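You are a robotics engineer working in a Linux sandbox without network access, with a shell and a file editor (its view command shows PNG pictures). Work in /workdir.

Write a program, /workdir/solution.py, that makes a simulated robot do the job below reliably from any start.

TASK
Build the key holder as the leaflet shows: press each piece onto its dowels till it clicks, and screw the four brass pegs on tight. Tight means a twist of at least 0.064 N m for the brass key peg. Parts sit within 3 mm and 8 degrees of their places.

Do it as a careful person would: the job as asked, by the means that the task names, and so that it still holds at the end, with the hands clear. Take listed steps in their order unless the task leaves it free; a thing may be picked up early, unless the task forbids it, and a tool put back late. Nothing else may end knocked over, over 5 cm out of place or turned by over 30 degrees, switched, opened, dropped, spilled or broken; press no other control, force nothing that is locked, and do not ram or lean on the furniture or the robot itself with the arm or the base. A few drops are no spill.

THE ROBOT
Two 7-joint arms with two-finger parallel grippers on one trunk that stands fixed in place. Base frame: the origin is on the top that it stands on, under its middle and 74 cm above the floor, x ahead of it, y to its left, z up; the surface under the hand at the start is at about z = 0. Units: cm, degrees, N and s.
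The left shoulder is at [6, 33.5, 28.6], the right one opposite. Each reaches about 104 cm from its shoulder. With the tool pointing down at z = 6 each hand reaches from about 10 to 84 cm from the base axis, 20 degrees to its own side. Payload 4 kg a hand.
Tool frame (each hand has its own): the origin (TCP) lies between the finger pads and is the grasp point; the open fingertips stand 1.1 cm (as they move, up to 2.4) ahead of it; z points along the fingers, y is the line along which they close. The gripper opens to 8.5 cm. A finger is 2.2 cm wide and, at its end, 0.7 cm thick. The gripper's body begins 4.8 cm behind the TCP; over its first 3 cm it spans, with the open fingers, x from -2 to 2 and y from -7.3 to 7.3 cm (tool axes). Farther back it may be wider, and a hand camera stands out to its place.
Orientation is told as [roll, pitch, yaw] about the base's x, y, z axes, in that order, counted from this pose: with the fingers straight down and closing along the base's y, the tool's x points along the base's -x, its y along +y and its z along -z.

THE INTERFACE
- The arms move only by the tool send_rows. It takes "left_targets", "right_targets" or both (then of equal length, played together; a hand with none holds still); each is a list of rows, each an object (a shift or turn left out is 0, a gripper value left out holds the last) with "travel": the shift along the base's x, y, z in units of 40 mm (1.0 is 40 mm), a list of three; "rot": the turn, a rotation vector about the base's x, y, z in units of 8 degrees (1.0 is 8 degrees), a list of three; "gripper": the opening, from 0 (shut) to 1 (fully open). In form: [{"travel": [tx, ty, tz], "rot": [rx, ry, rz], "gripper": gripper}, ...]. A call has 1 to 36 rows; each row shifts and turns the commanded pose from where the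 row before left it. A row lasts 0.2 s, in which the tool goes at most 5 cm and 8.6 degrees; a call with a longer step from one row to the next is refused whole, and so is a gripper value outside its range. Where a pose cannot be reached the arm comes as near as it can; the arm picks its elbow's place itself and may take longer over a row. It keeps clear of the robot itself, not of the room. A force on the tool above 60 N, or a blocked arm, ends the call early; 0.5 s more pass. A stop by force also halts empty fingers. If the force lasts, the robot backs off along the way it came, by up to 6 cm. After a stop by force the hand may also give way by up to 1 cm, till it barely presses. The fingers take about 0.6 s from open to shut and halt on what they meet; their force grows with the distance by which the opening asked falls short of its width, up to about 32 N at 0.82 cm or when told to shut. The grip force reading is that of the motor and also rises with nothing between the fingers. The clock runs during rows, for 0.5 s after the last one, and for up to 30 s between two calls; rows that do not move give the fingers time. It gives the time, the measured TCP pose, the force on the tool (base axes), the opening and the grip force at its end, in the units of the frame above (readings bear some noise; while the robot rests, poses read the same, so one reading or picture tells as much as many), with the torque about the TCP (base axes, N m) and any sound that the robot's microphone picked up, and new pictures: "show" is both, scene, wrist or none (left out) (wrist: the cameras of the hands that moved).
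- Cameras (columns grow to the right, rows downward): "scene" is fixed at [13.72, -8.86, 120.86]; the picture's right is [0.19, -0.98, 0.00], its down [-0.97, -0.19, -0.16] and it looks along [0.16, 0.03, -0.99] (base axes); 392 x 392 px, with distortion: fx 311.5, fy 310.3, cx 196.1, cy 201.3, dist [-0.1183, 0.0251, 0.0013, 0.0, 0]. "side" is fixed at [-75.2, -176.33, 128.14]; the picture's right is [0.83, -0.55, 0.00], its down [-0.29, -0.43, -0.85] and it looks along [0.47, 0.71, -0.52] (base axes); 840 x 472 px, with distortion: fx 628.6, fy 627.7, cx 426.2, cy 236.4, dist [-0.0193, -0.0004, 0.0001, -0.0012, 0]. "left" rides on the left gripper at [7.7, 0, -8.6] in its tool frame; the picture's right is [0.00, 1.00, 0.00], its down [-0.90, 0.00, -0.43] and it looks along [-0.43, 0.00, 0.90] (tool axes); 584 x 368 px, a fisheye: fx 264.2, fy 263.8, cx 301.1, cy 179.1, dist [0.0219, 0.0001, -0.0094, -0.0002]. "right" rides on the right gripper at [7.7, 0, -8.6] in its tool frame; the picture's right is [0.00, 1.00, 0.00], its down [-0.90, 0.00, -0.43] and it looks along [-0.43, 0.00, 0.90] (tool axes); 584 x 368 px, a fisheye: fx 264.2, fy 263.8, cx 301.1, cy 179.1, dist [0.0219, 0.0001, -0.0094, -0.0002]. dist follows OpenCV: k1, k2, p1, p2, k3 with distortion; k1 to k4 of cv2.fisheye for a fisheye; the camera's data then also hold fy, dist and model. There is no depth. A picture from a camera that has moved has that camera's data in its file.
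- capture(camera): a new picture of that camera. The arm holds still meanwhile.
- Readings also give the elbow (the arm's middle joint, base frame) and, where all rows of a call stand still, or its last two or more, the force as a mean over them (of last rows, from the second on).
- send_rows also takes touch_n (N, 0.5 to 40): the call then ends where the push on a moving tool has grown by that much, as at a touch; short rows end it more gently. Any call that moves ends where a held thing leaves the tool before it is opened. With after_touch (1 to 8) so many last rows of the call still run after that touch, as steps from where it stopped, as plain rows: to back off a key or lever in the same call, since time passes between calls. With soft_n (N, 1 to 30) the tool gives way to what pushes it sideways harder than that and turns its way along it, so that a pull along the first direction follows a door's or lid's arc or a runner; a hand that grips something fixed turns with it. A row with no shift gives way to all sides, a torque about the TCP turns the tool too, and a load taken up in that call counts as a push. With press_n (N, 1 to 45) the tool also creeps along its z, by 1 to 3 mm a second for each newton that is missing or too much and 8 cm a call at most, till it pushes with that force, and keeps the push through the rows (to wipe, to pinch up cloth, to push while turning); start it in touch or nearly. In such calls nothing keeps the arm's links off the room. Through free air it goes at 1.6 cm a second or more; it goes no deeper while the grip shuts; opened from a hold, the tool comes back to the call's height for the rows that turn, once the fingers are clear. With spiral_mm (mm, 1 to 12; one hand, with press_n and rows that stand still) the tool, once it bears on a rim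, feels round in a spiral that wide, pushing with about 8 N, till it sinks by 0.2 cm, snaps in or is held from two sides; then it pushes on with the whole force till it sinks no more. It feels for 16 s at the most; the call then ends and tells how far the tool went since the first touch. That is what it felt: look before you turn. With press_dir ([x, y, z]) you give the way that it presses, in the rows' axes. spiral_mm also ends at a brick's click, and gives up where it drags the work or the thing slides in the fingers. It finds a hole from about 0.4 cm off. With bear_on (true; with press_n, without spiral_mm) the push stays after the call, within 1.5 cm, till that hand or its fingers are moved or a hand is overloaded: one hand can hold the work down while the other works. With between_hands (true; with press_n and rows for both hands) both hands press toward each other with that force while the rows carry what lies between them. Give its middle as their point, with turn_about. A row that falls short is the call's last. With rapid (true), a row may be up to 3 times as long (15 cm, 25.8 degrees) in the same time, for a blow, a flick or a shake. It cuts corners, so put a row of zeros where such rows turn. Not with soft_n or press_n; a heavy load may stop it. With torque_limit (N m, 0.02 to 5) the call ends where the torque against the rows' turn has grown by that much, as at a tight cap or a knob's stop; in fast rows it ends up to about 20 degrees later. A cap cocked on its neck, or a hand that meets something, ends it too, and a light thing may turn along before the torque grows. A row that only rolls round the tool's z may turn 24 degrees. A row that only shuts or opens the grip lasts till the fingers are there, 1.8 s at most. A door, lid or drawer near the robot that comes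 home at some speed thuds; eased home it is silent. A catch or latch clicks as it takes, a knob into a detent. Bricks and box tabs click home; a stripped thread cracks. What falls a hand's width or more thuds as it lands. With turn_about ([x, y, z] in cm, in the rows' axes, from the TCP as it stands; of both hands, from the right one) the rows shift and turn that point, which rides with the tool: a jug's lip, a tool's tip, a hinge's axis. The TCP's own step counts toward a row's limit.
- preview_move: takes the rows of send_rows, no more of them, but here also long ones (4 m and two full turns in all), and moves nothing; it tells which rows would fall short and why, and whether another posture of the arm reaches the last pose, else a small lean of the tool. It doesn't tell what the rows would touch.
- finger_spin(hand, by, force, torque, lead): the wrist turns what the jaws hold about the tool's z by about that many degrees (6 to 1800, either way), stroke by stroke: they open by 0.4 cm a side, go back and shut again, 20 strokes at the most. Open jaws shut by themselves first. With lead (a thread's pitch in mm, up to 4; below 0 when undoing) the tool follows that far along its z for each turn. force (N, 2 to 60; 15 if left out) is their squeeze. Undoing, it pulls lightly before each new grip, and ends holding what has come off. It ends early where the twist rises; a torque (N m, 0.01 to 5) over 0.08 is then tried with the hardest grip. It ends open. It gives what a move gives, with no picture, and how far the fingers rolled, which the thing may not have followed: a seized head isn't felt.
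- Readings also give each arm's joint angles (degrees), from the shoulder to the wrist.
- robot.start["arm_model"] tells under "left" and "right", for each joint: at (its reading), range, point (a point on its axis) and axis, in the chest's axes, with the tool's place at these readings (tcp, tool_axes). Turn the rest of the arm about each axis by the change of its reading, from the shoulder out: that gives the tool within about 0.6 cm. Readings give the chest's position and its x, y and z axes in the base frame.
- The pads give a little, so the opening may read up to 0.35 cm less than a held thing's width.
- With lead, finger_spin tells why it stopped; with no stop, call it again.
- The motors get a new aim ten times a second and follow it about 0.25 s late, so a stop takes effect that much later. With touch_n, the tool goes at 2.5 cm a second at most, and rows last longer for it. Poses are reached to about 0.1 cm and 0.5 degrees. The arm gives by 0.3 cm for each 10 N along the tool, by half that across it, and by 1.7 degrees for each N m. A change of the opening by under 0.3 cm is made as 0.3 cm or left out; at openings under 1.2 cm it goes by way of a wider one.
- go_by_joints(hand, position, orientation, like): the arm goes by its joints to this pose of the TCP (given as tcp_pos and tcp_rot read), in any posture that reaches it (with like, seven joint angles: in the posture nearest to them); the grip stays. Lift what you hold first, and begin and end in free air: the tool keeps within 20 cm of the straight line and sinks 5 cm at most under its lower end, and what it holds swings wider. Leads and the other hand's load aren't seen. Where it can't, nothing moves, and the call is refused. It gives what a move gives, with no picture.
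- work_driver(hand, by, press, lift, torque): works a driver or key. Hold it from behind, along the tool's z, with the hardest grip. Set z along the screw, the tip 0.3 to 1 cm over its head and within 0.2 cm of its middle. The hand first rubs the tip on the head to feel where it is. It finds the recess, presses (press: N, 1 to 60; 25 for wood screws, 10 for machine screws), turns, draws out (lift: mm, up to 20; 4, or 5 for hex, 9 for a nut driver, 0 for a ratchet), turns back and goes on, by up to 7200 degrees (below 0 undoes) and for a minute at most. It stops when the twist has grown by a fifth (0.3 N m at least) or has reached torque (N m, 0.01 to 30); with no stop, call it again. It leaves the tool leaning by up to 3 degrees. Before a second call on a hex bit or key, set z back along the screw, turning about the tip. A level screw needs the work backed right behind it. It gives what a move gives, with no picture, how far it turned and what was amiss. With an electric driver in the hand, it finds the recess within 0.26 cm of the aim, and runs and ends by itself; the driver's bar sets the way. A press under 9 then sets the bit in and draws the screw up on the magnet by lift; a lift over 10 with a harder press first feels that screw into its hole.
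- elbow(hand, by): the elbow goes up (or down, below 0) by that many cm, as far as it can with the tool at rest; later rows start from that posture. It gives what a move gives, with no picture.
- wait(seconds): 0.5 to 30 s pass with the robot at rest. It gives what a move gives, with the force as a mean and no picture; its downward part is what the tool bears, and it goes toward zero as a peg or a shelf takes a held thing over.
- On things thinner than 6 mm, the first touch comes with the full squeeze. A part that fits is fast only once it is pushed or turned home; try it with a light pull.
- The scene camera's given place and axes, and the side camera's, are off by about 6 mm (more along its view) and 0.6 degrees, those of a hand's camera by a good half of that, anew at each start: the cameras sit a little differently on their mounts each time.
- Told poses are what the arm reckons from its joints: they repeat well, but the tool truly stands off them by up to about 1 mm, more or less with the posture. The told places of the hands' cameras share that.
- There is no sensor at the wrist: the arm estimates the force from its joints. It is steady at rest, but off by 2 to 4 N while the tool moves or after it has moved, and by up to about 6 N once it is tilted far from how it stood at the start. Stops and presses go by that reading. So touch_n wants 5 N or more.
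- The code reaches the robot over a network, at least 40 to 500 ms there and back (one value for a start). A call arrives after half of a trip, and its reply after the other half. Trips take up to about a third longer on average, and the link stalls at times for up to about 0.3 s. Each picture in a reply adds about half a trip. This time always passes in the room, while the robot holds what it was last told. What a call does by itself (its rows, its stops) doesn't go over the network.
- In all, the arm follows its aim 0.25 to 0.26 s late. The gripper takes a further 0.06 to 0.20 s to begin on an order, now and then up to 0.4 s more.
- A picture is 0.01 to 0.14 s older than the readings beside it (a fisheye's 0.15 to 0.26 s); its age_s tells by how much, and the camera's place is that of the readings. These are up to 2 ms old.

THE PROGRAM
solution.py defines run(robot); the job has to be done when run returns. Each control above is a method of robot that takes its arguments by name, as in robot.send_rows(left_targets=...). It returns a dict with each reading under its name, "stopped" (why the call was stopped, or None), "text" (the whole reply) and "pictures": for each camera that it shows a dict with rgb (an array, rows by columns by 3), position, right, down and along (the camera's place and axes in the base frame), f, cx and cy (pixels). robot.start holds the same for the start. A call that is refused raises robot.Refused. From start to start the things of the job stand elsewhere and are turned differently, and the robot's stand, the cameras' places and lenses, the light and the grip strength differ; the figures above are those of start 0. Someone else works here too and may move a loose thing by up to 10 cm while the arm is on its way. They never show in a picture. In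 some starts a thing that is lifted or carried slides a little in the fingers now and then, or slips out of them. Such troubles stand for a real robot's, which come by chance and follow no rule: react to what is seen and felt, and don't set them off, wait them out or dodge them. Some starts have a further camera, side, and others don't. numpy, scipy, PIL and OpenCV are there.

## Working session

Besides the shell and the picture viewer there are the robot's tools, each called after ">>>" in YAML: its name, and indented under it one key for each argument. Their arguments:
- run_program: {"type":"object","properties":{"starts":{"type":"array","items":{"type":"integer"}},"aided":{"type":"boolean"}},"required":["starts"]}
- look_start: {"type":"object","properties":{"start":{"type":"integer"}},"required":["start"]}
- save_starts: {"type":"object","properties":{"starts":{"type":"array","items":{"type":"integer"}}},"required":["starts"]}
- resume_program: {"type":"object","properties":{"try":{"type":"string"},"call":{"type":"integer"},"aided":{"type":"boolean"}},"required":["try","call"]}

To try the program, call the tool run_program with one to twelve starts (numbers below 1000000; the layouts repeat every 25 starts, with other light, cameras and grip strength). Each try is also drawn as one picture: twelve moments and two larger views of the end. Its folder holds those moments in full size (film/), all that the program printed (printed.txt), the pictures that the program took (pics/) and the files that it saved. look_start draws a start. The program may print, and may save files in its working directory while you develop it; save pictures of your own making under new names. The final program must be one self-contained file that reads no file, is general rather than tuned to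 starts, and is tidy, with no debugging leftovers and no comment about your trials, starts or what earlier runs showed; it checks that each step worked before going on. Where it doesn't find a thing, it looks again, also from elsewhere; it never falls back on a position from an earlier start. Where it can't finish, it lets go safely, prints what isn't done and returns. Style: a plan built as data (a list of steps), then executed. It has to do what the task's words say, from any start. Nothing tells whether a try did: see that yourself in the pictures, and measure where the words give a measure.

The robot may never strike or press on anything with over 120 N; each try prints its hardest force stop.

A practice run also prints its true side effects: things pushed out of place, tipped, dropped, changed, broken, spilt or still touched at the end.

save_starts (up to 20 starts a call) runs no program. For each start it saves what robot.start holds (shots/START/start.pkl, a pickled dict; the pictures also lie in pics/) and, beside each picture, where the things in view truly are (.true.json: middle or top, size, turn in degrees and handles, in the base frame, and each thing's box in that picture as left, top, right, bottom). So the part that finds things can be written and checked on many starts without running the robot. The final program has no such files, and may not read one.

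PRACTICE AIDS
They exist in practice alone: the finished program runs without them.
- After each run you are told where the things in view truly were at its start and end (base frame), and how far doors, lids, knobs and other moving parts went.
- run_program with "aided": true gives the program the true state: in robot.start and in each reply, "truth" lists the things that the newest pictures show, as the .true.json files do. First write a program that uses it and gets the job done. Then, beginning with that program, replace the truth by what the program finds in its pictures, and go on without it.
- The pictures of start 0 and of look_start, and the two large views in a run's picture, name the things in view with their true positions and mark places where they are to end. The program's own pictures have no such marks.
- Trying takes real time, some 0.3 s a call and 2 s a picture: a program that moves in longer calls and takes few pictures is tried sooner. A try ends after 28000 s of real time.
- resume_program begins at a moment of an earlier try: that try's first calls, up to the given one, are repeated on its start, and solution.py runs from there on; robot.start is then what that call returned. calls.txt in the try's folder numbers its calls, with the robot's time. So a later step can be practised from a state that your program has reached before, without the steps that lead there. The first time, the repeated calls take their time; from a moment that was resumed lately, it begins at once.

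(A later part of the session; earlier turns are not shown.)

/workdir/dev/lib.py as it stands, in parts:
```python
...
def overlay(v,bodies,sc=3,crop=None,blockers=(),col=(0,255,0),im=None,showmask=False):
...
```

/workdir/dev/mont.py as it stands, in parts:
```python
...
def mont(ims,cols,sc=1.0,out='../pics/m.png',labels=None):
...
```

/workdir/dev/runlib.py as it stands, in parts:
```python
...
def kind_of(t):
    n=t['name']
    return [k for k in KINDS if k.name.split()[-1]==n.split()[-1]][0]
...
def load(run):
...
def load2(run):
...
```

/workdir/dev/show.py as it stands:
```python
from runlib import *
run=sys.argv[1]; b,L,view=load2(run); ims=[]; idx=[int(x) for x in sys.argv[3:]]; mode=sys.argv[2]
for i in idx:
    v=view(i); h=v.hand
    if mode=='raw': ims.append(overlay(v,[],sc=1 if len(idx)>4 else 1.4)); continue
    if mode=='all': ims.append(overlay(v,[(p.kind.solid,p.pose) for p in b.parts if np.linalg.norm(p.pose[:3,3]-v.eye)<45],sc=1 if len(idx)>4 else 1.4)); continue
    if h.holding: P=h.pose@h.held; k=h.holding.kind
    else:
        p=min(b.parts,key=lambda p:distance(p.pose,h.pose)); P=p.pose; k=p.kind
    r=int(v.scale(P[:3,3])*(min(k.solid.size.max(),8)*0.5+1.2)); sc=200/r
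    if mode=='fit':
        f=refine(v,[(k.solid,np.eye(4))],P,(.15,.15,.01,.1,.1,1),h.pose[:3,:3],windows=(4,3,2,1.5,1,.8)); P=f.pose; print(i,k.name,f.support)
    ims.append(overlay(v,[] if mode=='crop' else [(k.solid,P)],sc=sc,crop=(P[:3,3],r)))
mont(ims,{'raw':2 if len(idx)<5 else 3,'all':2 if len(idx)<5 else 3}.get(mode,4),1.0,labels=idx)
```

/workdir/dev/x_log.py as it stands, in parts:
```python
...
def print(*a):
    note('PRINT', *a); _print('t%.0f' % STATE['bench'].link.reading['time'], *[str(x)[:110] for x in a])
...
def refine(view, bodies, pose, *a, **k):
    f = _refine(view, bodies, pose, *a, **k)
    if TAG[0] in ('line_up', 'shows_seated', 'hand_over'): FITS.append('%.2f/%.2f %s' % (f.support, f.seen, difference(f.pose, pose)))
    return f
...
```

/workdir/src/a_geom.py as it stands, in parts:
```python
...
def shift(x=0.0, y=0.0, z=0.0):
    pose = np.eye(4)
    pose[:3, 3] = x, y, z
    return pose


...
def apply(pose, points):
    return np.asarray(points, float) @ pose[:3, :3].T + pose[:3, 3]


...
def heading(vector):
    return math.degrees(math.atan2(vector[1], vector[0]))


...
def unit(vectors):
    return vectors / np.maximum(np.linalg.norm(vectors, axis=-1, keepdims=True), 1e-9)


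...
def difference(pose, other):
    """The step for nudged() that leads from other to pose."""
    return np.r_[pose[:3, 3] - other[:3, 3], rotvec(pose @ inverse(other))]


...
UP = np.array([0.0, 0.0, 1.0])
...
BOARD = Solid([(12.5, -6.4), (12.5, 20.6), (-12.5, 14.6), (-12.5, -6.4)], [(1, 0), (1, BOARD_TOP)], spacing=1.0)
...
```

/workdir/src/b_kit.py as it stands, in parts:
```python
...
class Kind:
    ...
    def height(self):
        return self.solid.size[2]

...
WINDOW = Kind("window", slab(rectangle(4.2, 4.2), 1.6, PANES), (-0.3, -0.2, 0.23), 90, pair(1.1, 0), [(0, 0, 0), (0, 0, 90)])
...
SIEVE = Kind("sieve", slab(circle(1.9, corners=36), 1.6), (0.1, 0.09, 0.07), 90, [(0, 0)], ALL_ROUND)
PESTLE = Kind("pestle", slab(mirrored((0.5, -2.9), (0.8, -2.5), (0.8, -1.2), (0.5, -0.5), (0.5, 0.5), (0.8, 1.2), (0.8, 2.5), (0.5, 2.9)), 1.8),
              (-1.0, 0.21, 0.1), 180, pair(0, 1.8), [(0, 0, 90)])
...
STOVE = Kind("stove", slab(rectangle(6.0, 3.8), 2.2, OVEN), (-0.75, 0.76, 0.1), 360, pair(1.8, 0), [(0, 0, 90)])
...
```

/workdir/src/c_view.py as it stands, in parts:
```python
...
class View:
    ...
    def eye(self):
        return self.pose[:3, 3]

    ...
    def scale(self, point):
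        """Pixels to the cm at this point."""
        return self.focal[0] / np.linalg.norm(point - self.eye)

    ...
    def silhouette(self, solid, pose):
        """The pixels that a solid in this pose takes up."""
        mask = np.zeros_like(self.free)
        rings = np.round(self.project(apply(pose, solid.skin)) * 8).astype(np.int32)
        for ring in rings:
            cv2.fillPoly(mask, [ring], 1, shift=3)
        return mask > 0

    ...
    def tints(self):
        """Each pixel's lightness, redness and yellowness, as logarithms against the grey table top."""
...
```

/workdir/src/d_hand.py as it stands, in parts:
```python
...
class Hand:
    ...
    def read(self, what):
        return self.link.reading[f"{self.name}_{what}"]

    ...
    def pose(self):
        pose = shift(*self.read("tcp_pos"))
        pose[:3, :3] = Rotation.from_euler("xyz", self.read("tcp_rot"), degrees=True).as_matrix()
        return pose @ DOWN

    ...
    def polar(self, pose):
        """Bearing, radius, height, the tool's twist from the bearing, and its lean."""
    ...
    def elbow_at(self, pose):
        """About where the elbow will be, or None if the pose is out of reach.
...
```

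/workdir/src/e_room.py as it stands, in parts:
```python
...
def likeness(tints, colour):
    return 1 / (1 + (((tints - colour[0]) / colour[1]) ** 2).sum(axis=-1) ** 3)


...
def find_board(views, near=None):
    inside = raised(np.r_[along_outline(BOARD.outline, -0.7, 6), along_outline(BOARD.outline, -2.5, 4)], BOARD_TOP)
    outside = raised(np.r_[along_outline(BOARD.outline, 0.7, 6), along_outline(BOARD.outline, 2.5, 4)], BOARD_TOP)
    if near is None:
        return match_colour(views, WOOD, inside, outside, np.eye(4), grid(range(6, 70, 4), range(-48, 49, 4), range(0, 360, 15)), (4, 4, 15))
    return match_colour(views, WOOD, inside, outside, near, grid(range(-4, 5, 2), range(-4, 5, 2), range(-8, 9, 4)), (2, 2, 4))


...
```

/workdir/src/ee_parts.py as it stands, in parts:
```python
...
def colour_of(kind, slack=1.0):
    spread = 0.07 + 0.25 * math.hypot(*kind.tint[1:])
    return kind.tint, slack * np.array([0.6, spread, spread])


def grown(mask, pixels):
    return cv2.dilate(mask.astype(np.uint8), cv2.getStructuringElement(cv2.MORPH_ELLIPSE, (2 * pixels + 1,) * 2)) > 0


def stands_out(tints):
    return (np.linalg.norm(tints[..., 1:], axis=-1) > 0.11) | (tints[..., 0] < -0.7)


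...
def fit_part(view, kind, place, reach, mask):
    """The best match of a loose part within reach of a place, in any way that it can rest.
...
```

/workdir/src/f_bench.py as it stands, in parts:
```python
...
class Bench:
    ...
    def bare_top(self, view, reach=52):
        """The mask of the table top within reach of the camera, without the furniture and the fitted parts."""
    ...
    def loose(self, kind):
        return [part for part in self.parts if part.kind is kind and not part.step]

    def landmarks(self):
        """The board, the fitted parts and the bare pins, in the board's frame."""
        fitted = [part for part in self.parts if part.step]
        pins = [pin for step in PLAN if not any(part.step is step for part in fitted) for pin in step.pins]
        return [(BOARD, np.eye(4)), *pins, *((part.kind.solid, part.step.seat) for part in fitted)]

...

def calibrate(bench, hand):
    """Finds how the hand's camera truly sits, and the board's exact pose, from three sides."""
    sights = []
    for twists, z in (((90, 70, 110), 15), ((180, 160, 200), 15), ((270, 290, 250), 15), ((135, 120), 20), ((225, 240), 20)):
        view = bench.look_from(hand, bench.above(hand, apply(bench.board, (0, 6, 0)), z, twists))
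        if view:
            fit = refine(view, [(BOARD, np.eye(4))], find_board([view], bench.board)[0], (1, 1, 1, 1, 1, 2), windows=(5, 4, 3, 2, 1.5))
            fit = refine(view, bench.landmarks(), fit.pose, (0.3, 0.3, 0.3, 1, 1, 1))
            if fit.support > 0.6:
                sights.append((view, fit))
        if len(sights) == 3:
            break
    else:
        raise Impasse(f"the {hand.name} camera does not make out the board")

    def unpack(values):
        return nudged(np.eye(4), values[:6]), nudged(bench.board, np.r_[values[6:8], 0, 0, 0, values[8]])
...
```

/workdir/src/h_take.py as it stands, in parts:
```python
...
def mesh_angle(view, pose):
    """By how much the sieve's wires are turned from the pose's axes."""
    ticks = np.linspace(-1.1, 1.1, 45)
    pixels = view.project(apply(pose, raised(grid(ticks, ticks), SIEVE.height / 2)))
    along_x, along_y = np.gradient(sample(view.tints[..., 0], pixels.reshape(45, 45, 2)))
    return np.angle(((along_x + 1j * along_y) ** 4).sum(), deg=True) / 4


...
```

View /workdir/pics/m.png

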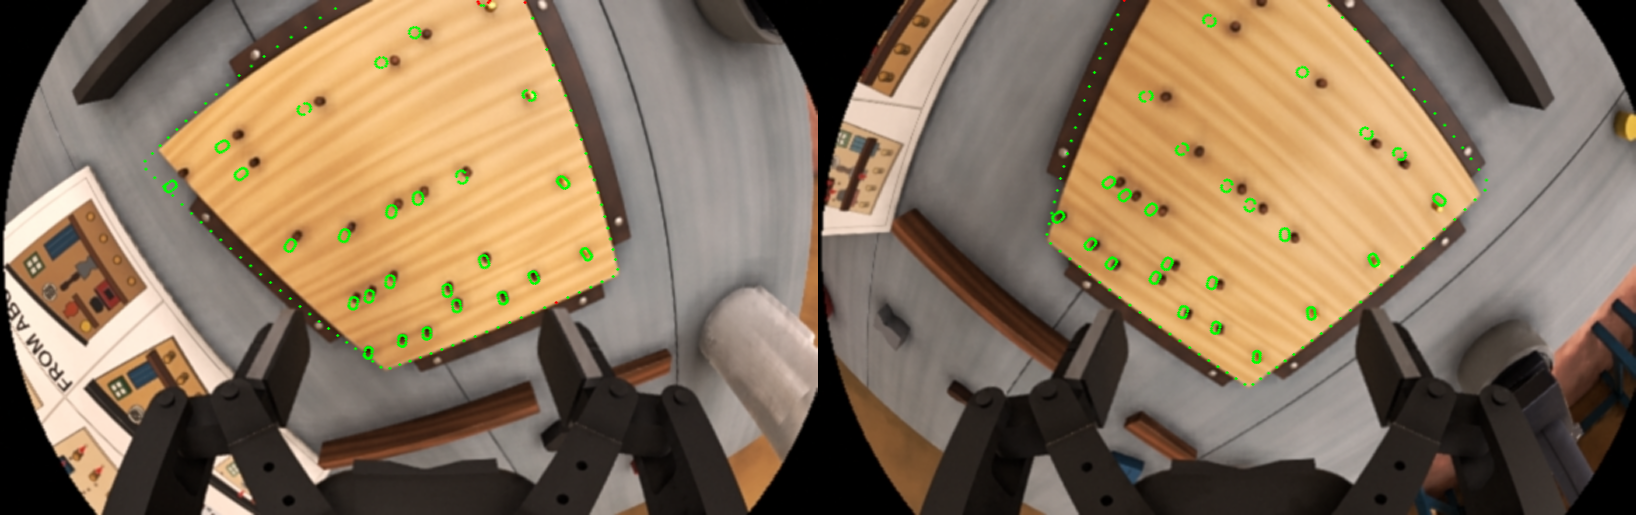

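```bash
cd /workdir/src; python - <<'EOF'
def sub(fn,a,b,cnt=1):
    s=open(fn).read(); assert a in s,(fn,a); open(fn,'w').write(s.replace(a,b,cnt))
sub('f_bench.py','''            fit = refine(view, [(BOARD, np.eye(4))], find_board([view], bench.board)[0], (1, 1, 1, 1, 1, 2), windows=(5, 4, 3, 2, 1.5))
            fit = refine(view, bench.landmarks(), fit.pose, (0.3, 0.3, 0.3, 1, 1, 1))
''','''            fit = max((fit_board(bench, view, z) for z in np.arange(-1.8, 1.9, 0.6)), key=lambda fit: fit.support)
''')
sub('f_bench.py','''def calibrate(bench, hand):''','''def fit_board(bench, view, z):
    """The board's pose in a picture whose camera may be off by this height."""
    rough = find_board([view], shift(z=z) @ bench.board)[0]
    outline = refine(view, [(BOARD, np.eye(4))], rough, (0.5, 0.5, 0.3, 0.3, 0.3, 1), windows=(5, 4, 3, 2, 1.5))
    return refine(view, bench.landmarks(), outline.pose, (0.3, 0.3, 0.3, 1, 1, 1))


def calibrate(bench, hand):''')
EOF
cd ../dev; cat > t45.py <<'EOF'
from runlib import *
for run in ['013_start3','013_start1','013_start2','013_start4','012_start0','011_start10','011_start16','011_start22','011_start8']:
    b,L,view=load(run)
    for h in b.hands: h.mount=np.eye(4)
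    V=[view(i) for i in range(3)]; b.board,c=find_board(V); t0=time.time()
    for i in range(3,min(9,len(L))):
        v=view(i)
        if v.hand is None or v.tag!='get_bearings': continue
        F=[fit_board(b,v,z) for z in np.arange(-1.8,1.9,.6)]; f=max(F,key=lambda f:f.support)
        print(run,i,np.round([f.support for f in F],2),difference(f.pose,b.board)[2:5].round(1))
    print(time.time()-t0)
EOF
python t45.py | awk 'NR<=13 || NR%3==0'
```

```text
013_start3 3 [0.9  0.9  0.9  0.42 0.43 0.42 0.31] [-0.9 -0.2  1. ]
013_start3 4 [0.88 0.88 0.88 0.45 0.48 0.49 0.34] [-0.9 -0.1  0.4]
013_start3 5 [0.83 0.83 0.83 0.42 0.5  0.47 0.33] [-1.  -0.1  0.3]
013_start3 6 [0.91 0.91 0.91 0.91 0.5  0.5  0.44] [-1.  -0.2  0.9]
013_start3 7 [0.89 0.89 0.88 0.89 0.53 0.53 0.52] [-1.1 -0.1  0.1]
1.9858675003051758
013_start1 3 [0.28 0.89 0.89 0.89 0.89 0.43 0.39] [-0.1  0.3  0.6]
013_start1 4 [0.36 0.88 0.88 0.87 0.88 0.44 0.44] [-0.1  0.3  1.1]
013_start1 5 [0.32 0.84 0.84 0.84 0.84 0.38 0.44] [-0.1 -0.2  0.7]
013_start1 6 [0.42 0.89 0.89 0.89 0.35 0.39 0.34] [-0.5 -0.   1. ]
013_start1 7 [0.41 0.87 0.87 0.88 0.38 0.37 0.27] [-0.7  0.1  0.6]
013_start1 8 [0.84 0.85 0.85 0.84 0.4  0.4  0.4 ] [-0.6 -0.   0.2]
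2.345330238342285
013_start2 4 [0.32 0.31 0.86 0.86 0.86 0.86 0.45] [ 0.4 -0.2  0.4]
013_start2 7 [0.37 0.88 0.88 0.88 0.88 0.38 0.54] [-0.2 -0.   0.4]
013_start4 3 [0.44 0.91 0.91 0.91 0.41 0.41 0.41] [-0.3 -0.1  0.8]
013_start4 6 [0.36 0.9  0.9  0.9  0.9  0.42 0.42] [ 0.  -0.   0.8]
2.24560546875
012_start0 5 [0.83 0.83 0.83 0.83 0.83 0.83 0.37] [0.1 0.1 0.4]
012_start0 8 [0.85 0.85 0.85 0.85 0.43 0.43 0.43] [-0.8 -0.2  0.4]
0.06947970390319824
```

```bash
cd /workdir/dev; python show.py 013_start4 all 49 51 75 77 78 83
```

```text
(no output)
```

View /workdir/pics/m.png

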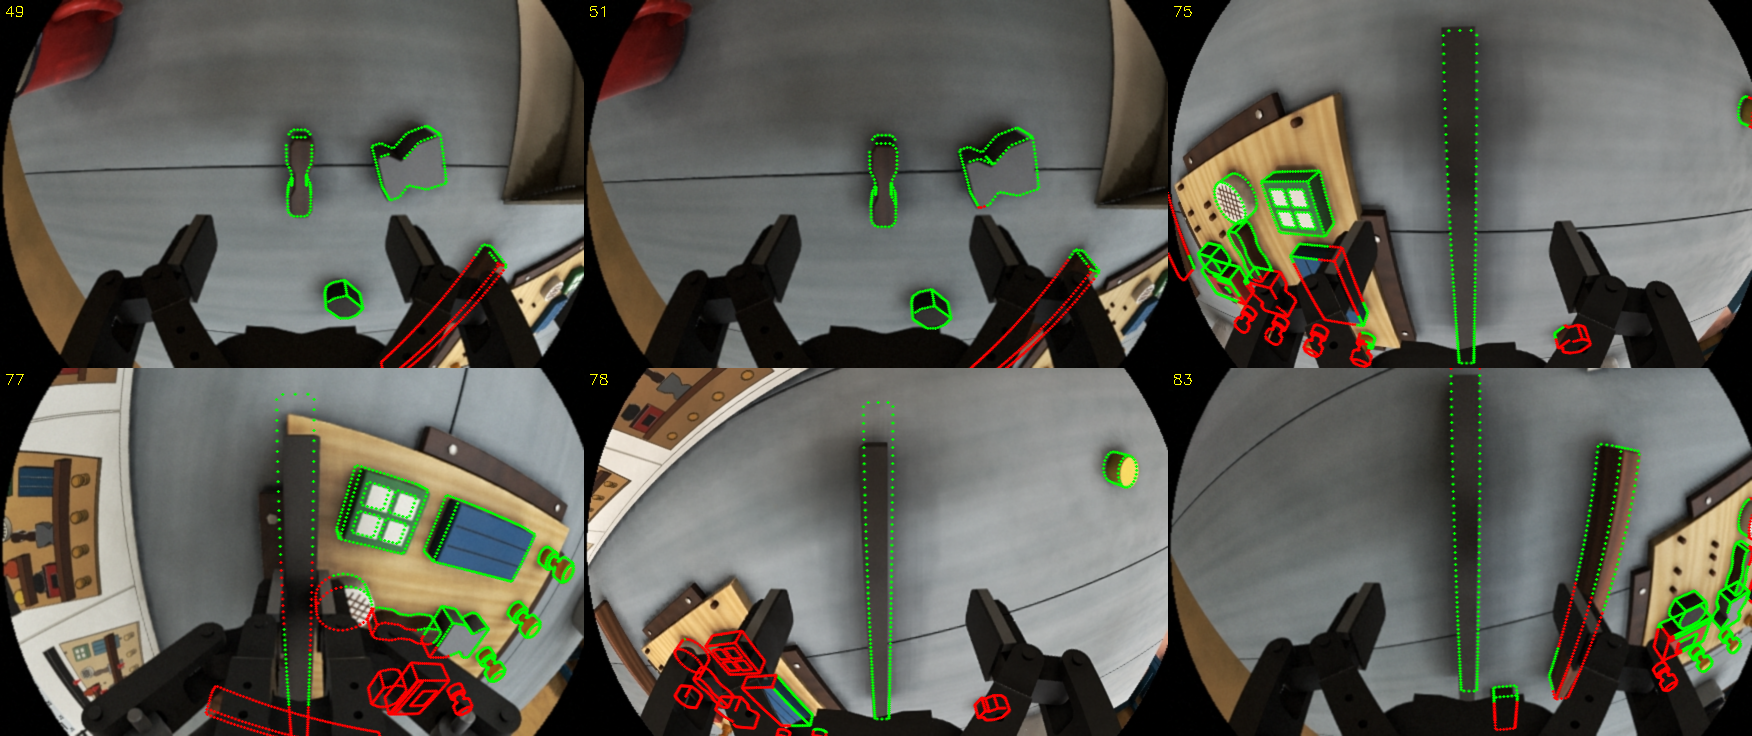

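```bash
cd /workdir/dev; sed -i 's/for z in np.arange(-1.8, 1.9, 0.6))/for z in np.linspace(-1.8, 1.8, 5))/' ../src/f_bench.py; cat > t46.py <<'EOF'
from runlib import *
b,L,view=load2('013_start4')
for i in (49,51,60):
    v=view(i); p=b.loose(PESTLE)[0]; mask=b.bare_top(v); q=fit_part(v,PESTLE,shift(*p.pose[:2,3]),1.5,mask)
    f=refine(v,[(PESTLE.solid,np.eye(4))],q.pose,(.1,.1,0,0,0,1)); ins=v.silhouette(PESTLE.solid,f.pose)
    m=math.ceil(.4*v.scale(f.pose[:3,3])); ar=v.tints[grown(ins,2*m+1)&~grown(ins,m+1)&(mask>0)]
    print(i,q.score,f.support,f.seen,v.tints[ins].mean(axis=0),likeness(v.tints[ins].mean(axis=0),colour_of(PESTLE)),np.mean(stands_out(ar)*likeness(ar,colour_of(PESTLE))))
ims=[]
for i,k in ((46,SIEVE),(47,SIEVE),(48,SIEVE),(70,STOVE),(71,STOVE),(73,STOVE),(60,PESTLE),(61,PESTLE)):
    v=view(i); h=v.hand; t=[t for t in v.truth if kind_of(t) is k][0]; p=[p for p in b.parts if p.kind is k][0]
    print(i,k.name,t['centre'],t['yaw'],p.pose[:3,3],heading(p.pose[:3,0]), mesh_angle(v,p.pose) if k is SIEVE else '')
    r=int(v.scale(p.pose[:3,3])*(min(k.solid.size.max(),8)*0.5+1.2)); ims.append(overlay(v,[(k.solid,p.pose)],sc=200/r,crop=(p.pose[:3,3],r)))
mont(ims,4,1.0)
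EOF
python t46.py
```

```text
49 0.40290072554707723 0.6647403624982451 1.0 [-0.573  0.146  0.055] 0.5990003564431099 0.00024451089627621533
51 0.41535859224470145 0.6177520546260111 1.0 [-0.596  0.15   0.057] 0.6723779028903277 0.00024216020338509433
60 0.45294692713741425 0.6732948139903898 1.0 [-0.595  0.151  0.056] 0.675773470485468 0.00023426018409041804
46 sieve [40.9, -37.6, 0.8] 2.0 [ 41.053 -37.669   0.8  ] 77.54084519324115 36.60962
47 sieve [39.3, 4.5, 3.2] -14.0 [39.38   4.477  3.19 ] 179.79999946753404 -15.24969
48 sieve [39.3, 4.5, 2.0] -14.0 [39.312  4.515  2.   ] -90.05931673376756 -16.927414
70 stove [29.7, 60.0, 1.1] -52.0 [29.569 59.925  1.1  ] -52.274497832872775 
71 stove [28.3, 13.8, 4.3] -90.0 [28.152 13.722  4.26 ] -90.09947640308062 
73 stove [28.2, 13.7, 3.5] -90.0 [28.16  13.682  3.53 ] -90.30087268632931 
60 pestle [57.1, 40.8, 0.9] -92.0 [57.095 40.772  0.9  ] -91.60664436596271 
61 pestle [33.5, 5.7, 3.4] -90.0 [33.49  5.72  3.37] 90.19999999999993 
```

View /workdir/pics/m.png

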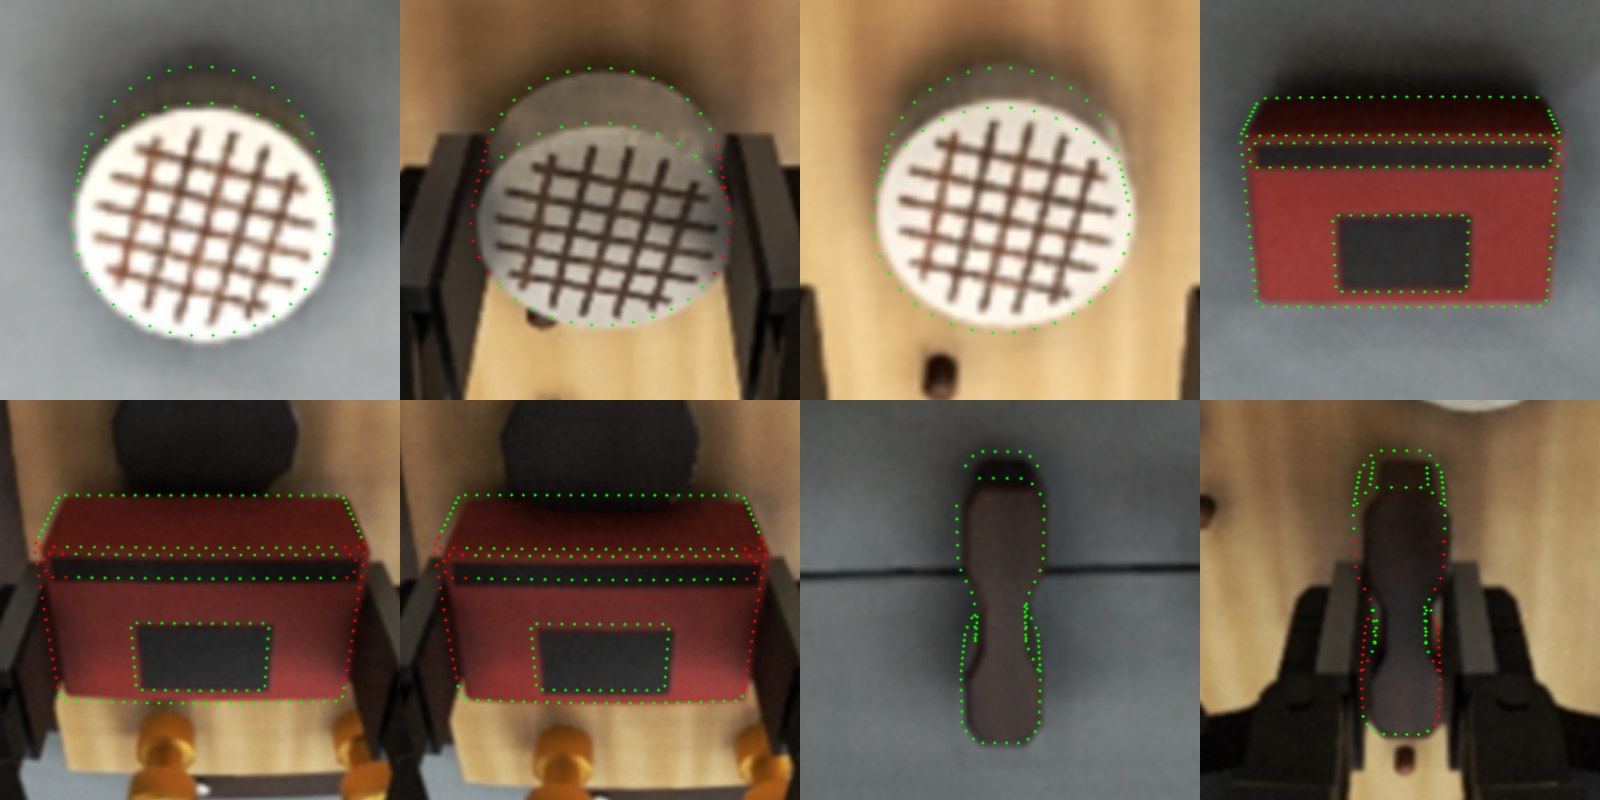

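```bash
cd /workdir/dev; cat > t47.py <<'EOF'
from runlib import *
SW=np.radians(np.arange(-90,91,3))[:,None]
def joints(h,pose,elb=None):
    reach=apply(pose,(0,0,-h.WRIST))-h.shoulder; span=np.linalg.norm(reach)
    ahead=(span**2+h.UPPER_ARM**2-h.FOREARM**2)/(2*span); aside=unit(np.cross(UP,reach)); above=np.cross(reach/span,aside)
    E=ahead*reach/span+math.sqrt(max(0,h.UPPER_ARM**2-ahead**2))*(np.cos(SW)*above+np.sin(SW)*aside)
    up,fo=unit(E),unit(reach-E); t=pose[:3,2]
    h0,h1,h2=unit(np.cross(UP,up)),unit(np.cross(up,fo)),unit(np.cross(fo,t))
    ch=[(np.array([0,1.,0]),h0),(UP,up),(h0,h1),(up,fo),(h1,h2),(fo,t),(h2,-pose[:3,1])]
    return E+h.shoulder,np.degrees(np.arccos(np.clip([(a*b).sum(axis=-1) for a,b in ch],-1,1)))
D=[]
for run in ('013_start4','013_start1','012_start1','013_start2'):
    C=pickle.load(open(f'../runs/{run}/calls.pkl','rb')); b,L,view=load(run)
    for h in b.hands:
        last=None
        for c in C[6:]:
            r=c[3]
            if 'left_tcp_pos' not in r or c[0]=='screw_on': continue
            b.link.reading=r; q=np.array(h.read('joint angles'))
            if last is not None and np.abs(q-last).max()<10: continue
            last=q; E,J=joints(h,h.pose); k=np.linalg.norm(E-h.read('elbow'),axis=1).argmin()
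            if q[5]>0 and abs(q[4])<120: D.append((J,k,q,E,np.array(h.read('elbow')),h.elbow_at(h.pose),np.linalg.norm(h.polar(h.pose)[4:])))
print(len(D),'formula err',np.percentile([np.abs(J[:,k]-np.abs(q)) for J,k,q,*_ in D],90,axis=0))
for w in ([1,1,1,1,1,1,1],[1,2,1,1,1,2.2,1],[1,0,1,0,1,0,1],[.5,2,1,1,1,2,1],[.3,2,1,1,1,2,1],[0,1,1,1,1,1,1],[.5,1,1,1,1,1,.5],[.5,1,1,1,.5,1,1]):
    w=np.array(w)[:,None]; e=np.array([np.linalg.norm(E[(w*J**2).sum(axis=0).argmin()]-el) for J,k,q,E,el,*_ in D]); print(w.ravel(),np.percentile(e,[50,90,100]))
print('old',np.percentile([np.linalg.norm(o-el) for J,k,q,E,el,o,l in D if o is not None],[50,90,100]))
for J,k,q,E,el,o,l in D:
    if l>40: j=(np.array([.5,2,1,1,1,2,1])[:,None]*J**2).sum(axis=0).argmin(); print(q.round(),J[:,j].round(),el.round(),E[j].round())
EOF
python t47.py
```

```text
311 formula err [3.843 0.912 5.555 1.229 2.979 1.014 3.773]
[1 1 1 1 1 1 1] [ 3.13   9.331 14.929]
[1.  2.  1.  1.  1.  2.2 1. ] [ 3.254  9.757 15.601]
[1 0 1 0 1 0 1] [ 3.122  8.945 14.929]
[0.5 2.  1.  1.  1.  2.  1. ] [ 3.42  10.531 16.864]
[0.3 2.  1.  1.  1.  2.  1. ] [ 3.544 10.781 18.117]
[0 1 1 1 1 1 1] [ 4.183 11.76  18.117]
[0.5 1.  1.  1.  1.  1.  0.5] [ 3.843 10.235 18.117]
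[0.5 1.  1.  1.  0.5 1.  1. ] [ 3.503 10.258 15.601]
old [ 5.324 11.111 30.433]
[ 104.   80.   63.  138.   45.    4. -150.] [104.  85.  65. 136.  40.   4.  66.] [-3.  8. 35.] [-4.  8. 32.]
[ 102.   87.   56.  134.   49.    4. -163.] [104.  92.  58. 133.  39.   3.  77.] [-2.  8. 30.] [-4.  8. 27.]
[  74.   78.   65.  117.    9.   21. -109.] [ 76.  85.  70. 115.  13.  21.  89.] [18.  7. 36.] [16.  8. 32.]
[  76.   78.   63.  122.   26.   13. -125.] [ 78.  88.  71. 120.  29.  14.  73.] [17.  7. 37.] [15.  8. 30.]
```

```bash
cd /workdir/dev; cut -c1-150 ../runs/013_start2/notes.txt | tail -8; python - <<'EOF'
from runlib import *
for run in ('013_start2','012_start0'):
    b,L,view=load2(run); ims=[]
    C=pickle.load(open(f'../runs/{run}/calls.pkl','rb'))
    for i,c in enumerate(C):
        if c[3].get('stopped') and 'left the tool' in c[3]['stopped']: print(i,c[3]['stopped'][:90],c[3]['right_tcp_pos'],len(c[2]['right_targets']),C[i-2][3].get('right_tcp_pos'),c[3].get('heard'))
    n=0
    for i,l in enumerate(L):
        if l[0]=='search':
            v=view(i); t=[t for t in v.truth if kind_of(t) is WINDOW]
            if t and n<4:
                t=t[0]; c=np.array(t['centre']); n+=1
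                if n==1: print(t)
                ims.append(overlay(v,[],sc=4,crop=(c,50)))
    globals()[run[-1]+'i']=ims
mont(globals()['2i']+globals()['0i'],4,1.0)
EOF
```

```text
  41 c25 p9 board [25.53  0.96] -89.98886089721232 (array([-67., -33.]), array([67., 47.])) [array([ 0.18, -0.35,  0.26,  0.02, -0.36, -0.36]), array(
 140 c70 p20 survey 16 [0, 1, 2, 'leaflet', 'board'] []
 161 c73 p21   sight window True [-0.03  0.04  0.  ]
 161 c73 p21 take window fit right at [ 35.2  -37.21   0.8 ] r30 t143 l0 w4.20 -> [39.13 -7.44  2.  ] t128 c0.3
 169 c77 p21   grip w4.20 F43
 175 c80 p21 PRINT Trying again, as the window slipped out of the fingers.
 179 c82 p21 search window
 255 c115 p29 PRINT Stopping, as the window is not to be seen.
79 stopped in row 4 (right hand): the held thing left the tool; the commanded pose is now the [39.46, -7.34, 6.06] 4 None None
{'name': 'miniature window', 'centre': [37.6, -7.2, 2.5], 'size': [4.2, 4.2, 1.6], 'yaw': -10.0, 'tilt': 15, 'foot_top_z': [1.2, 3.8]}
75 stopped in row 12 (right hand): the held thing left the tool; the commanded pose is now th [43.49, -35.89, 8.87] 21 [29.46, -60.22, 2.58] None
{'name': 'miniature window', 'centre': [43.6, -41.0, 2.1], 'size': [4.2, 4.2, 1.6], 'yaw': -171.0, 'tilt': 90, 'foot_top_z': [0.0, 4.2]}
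```

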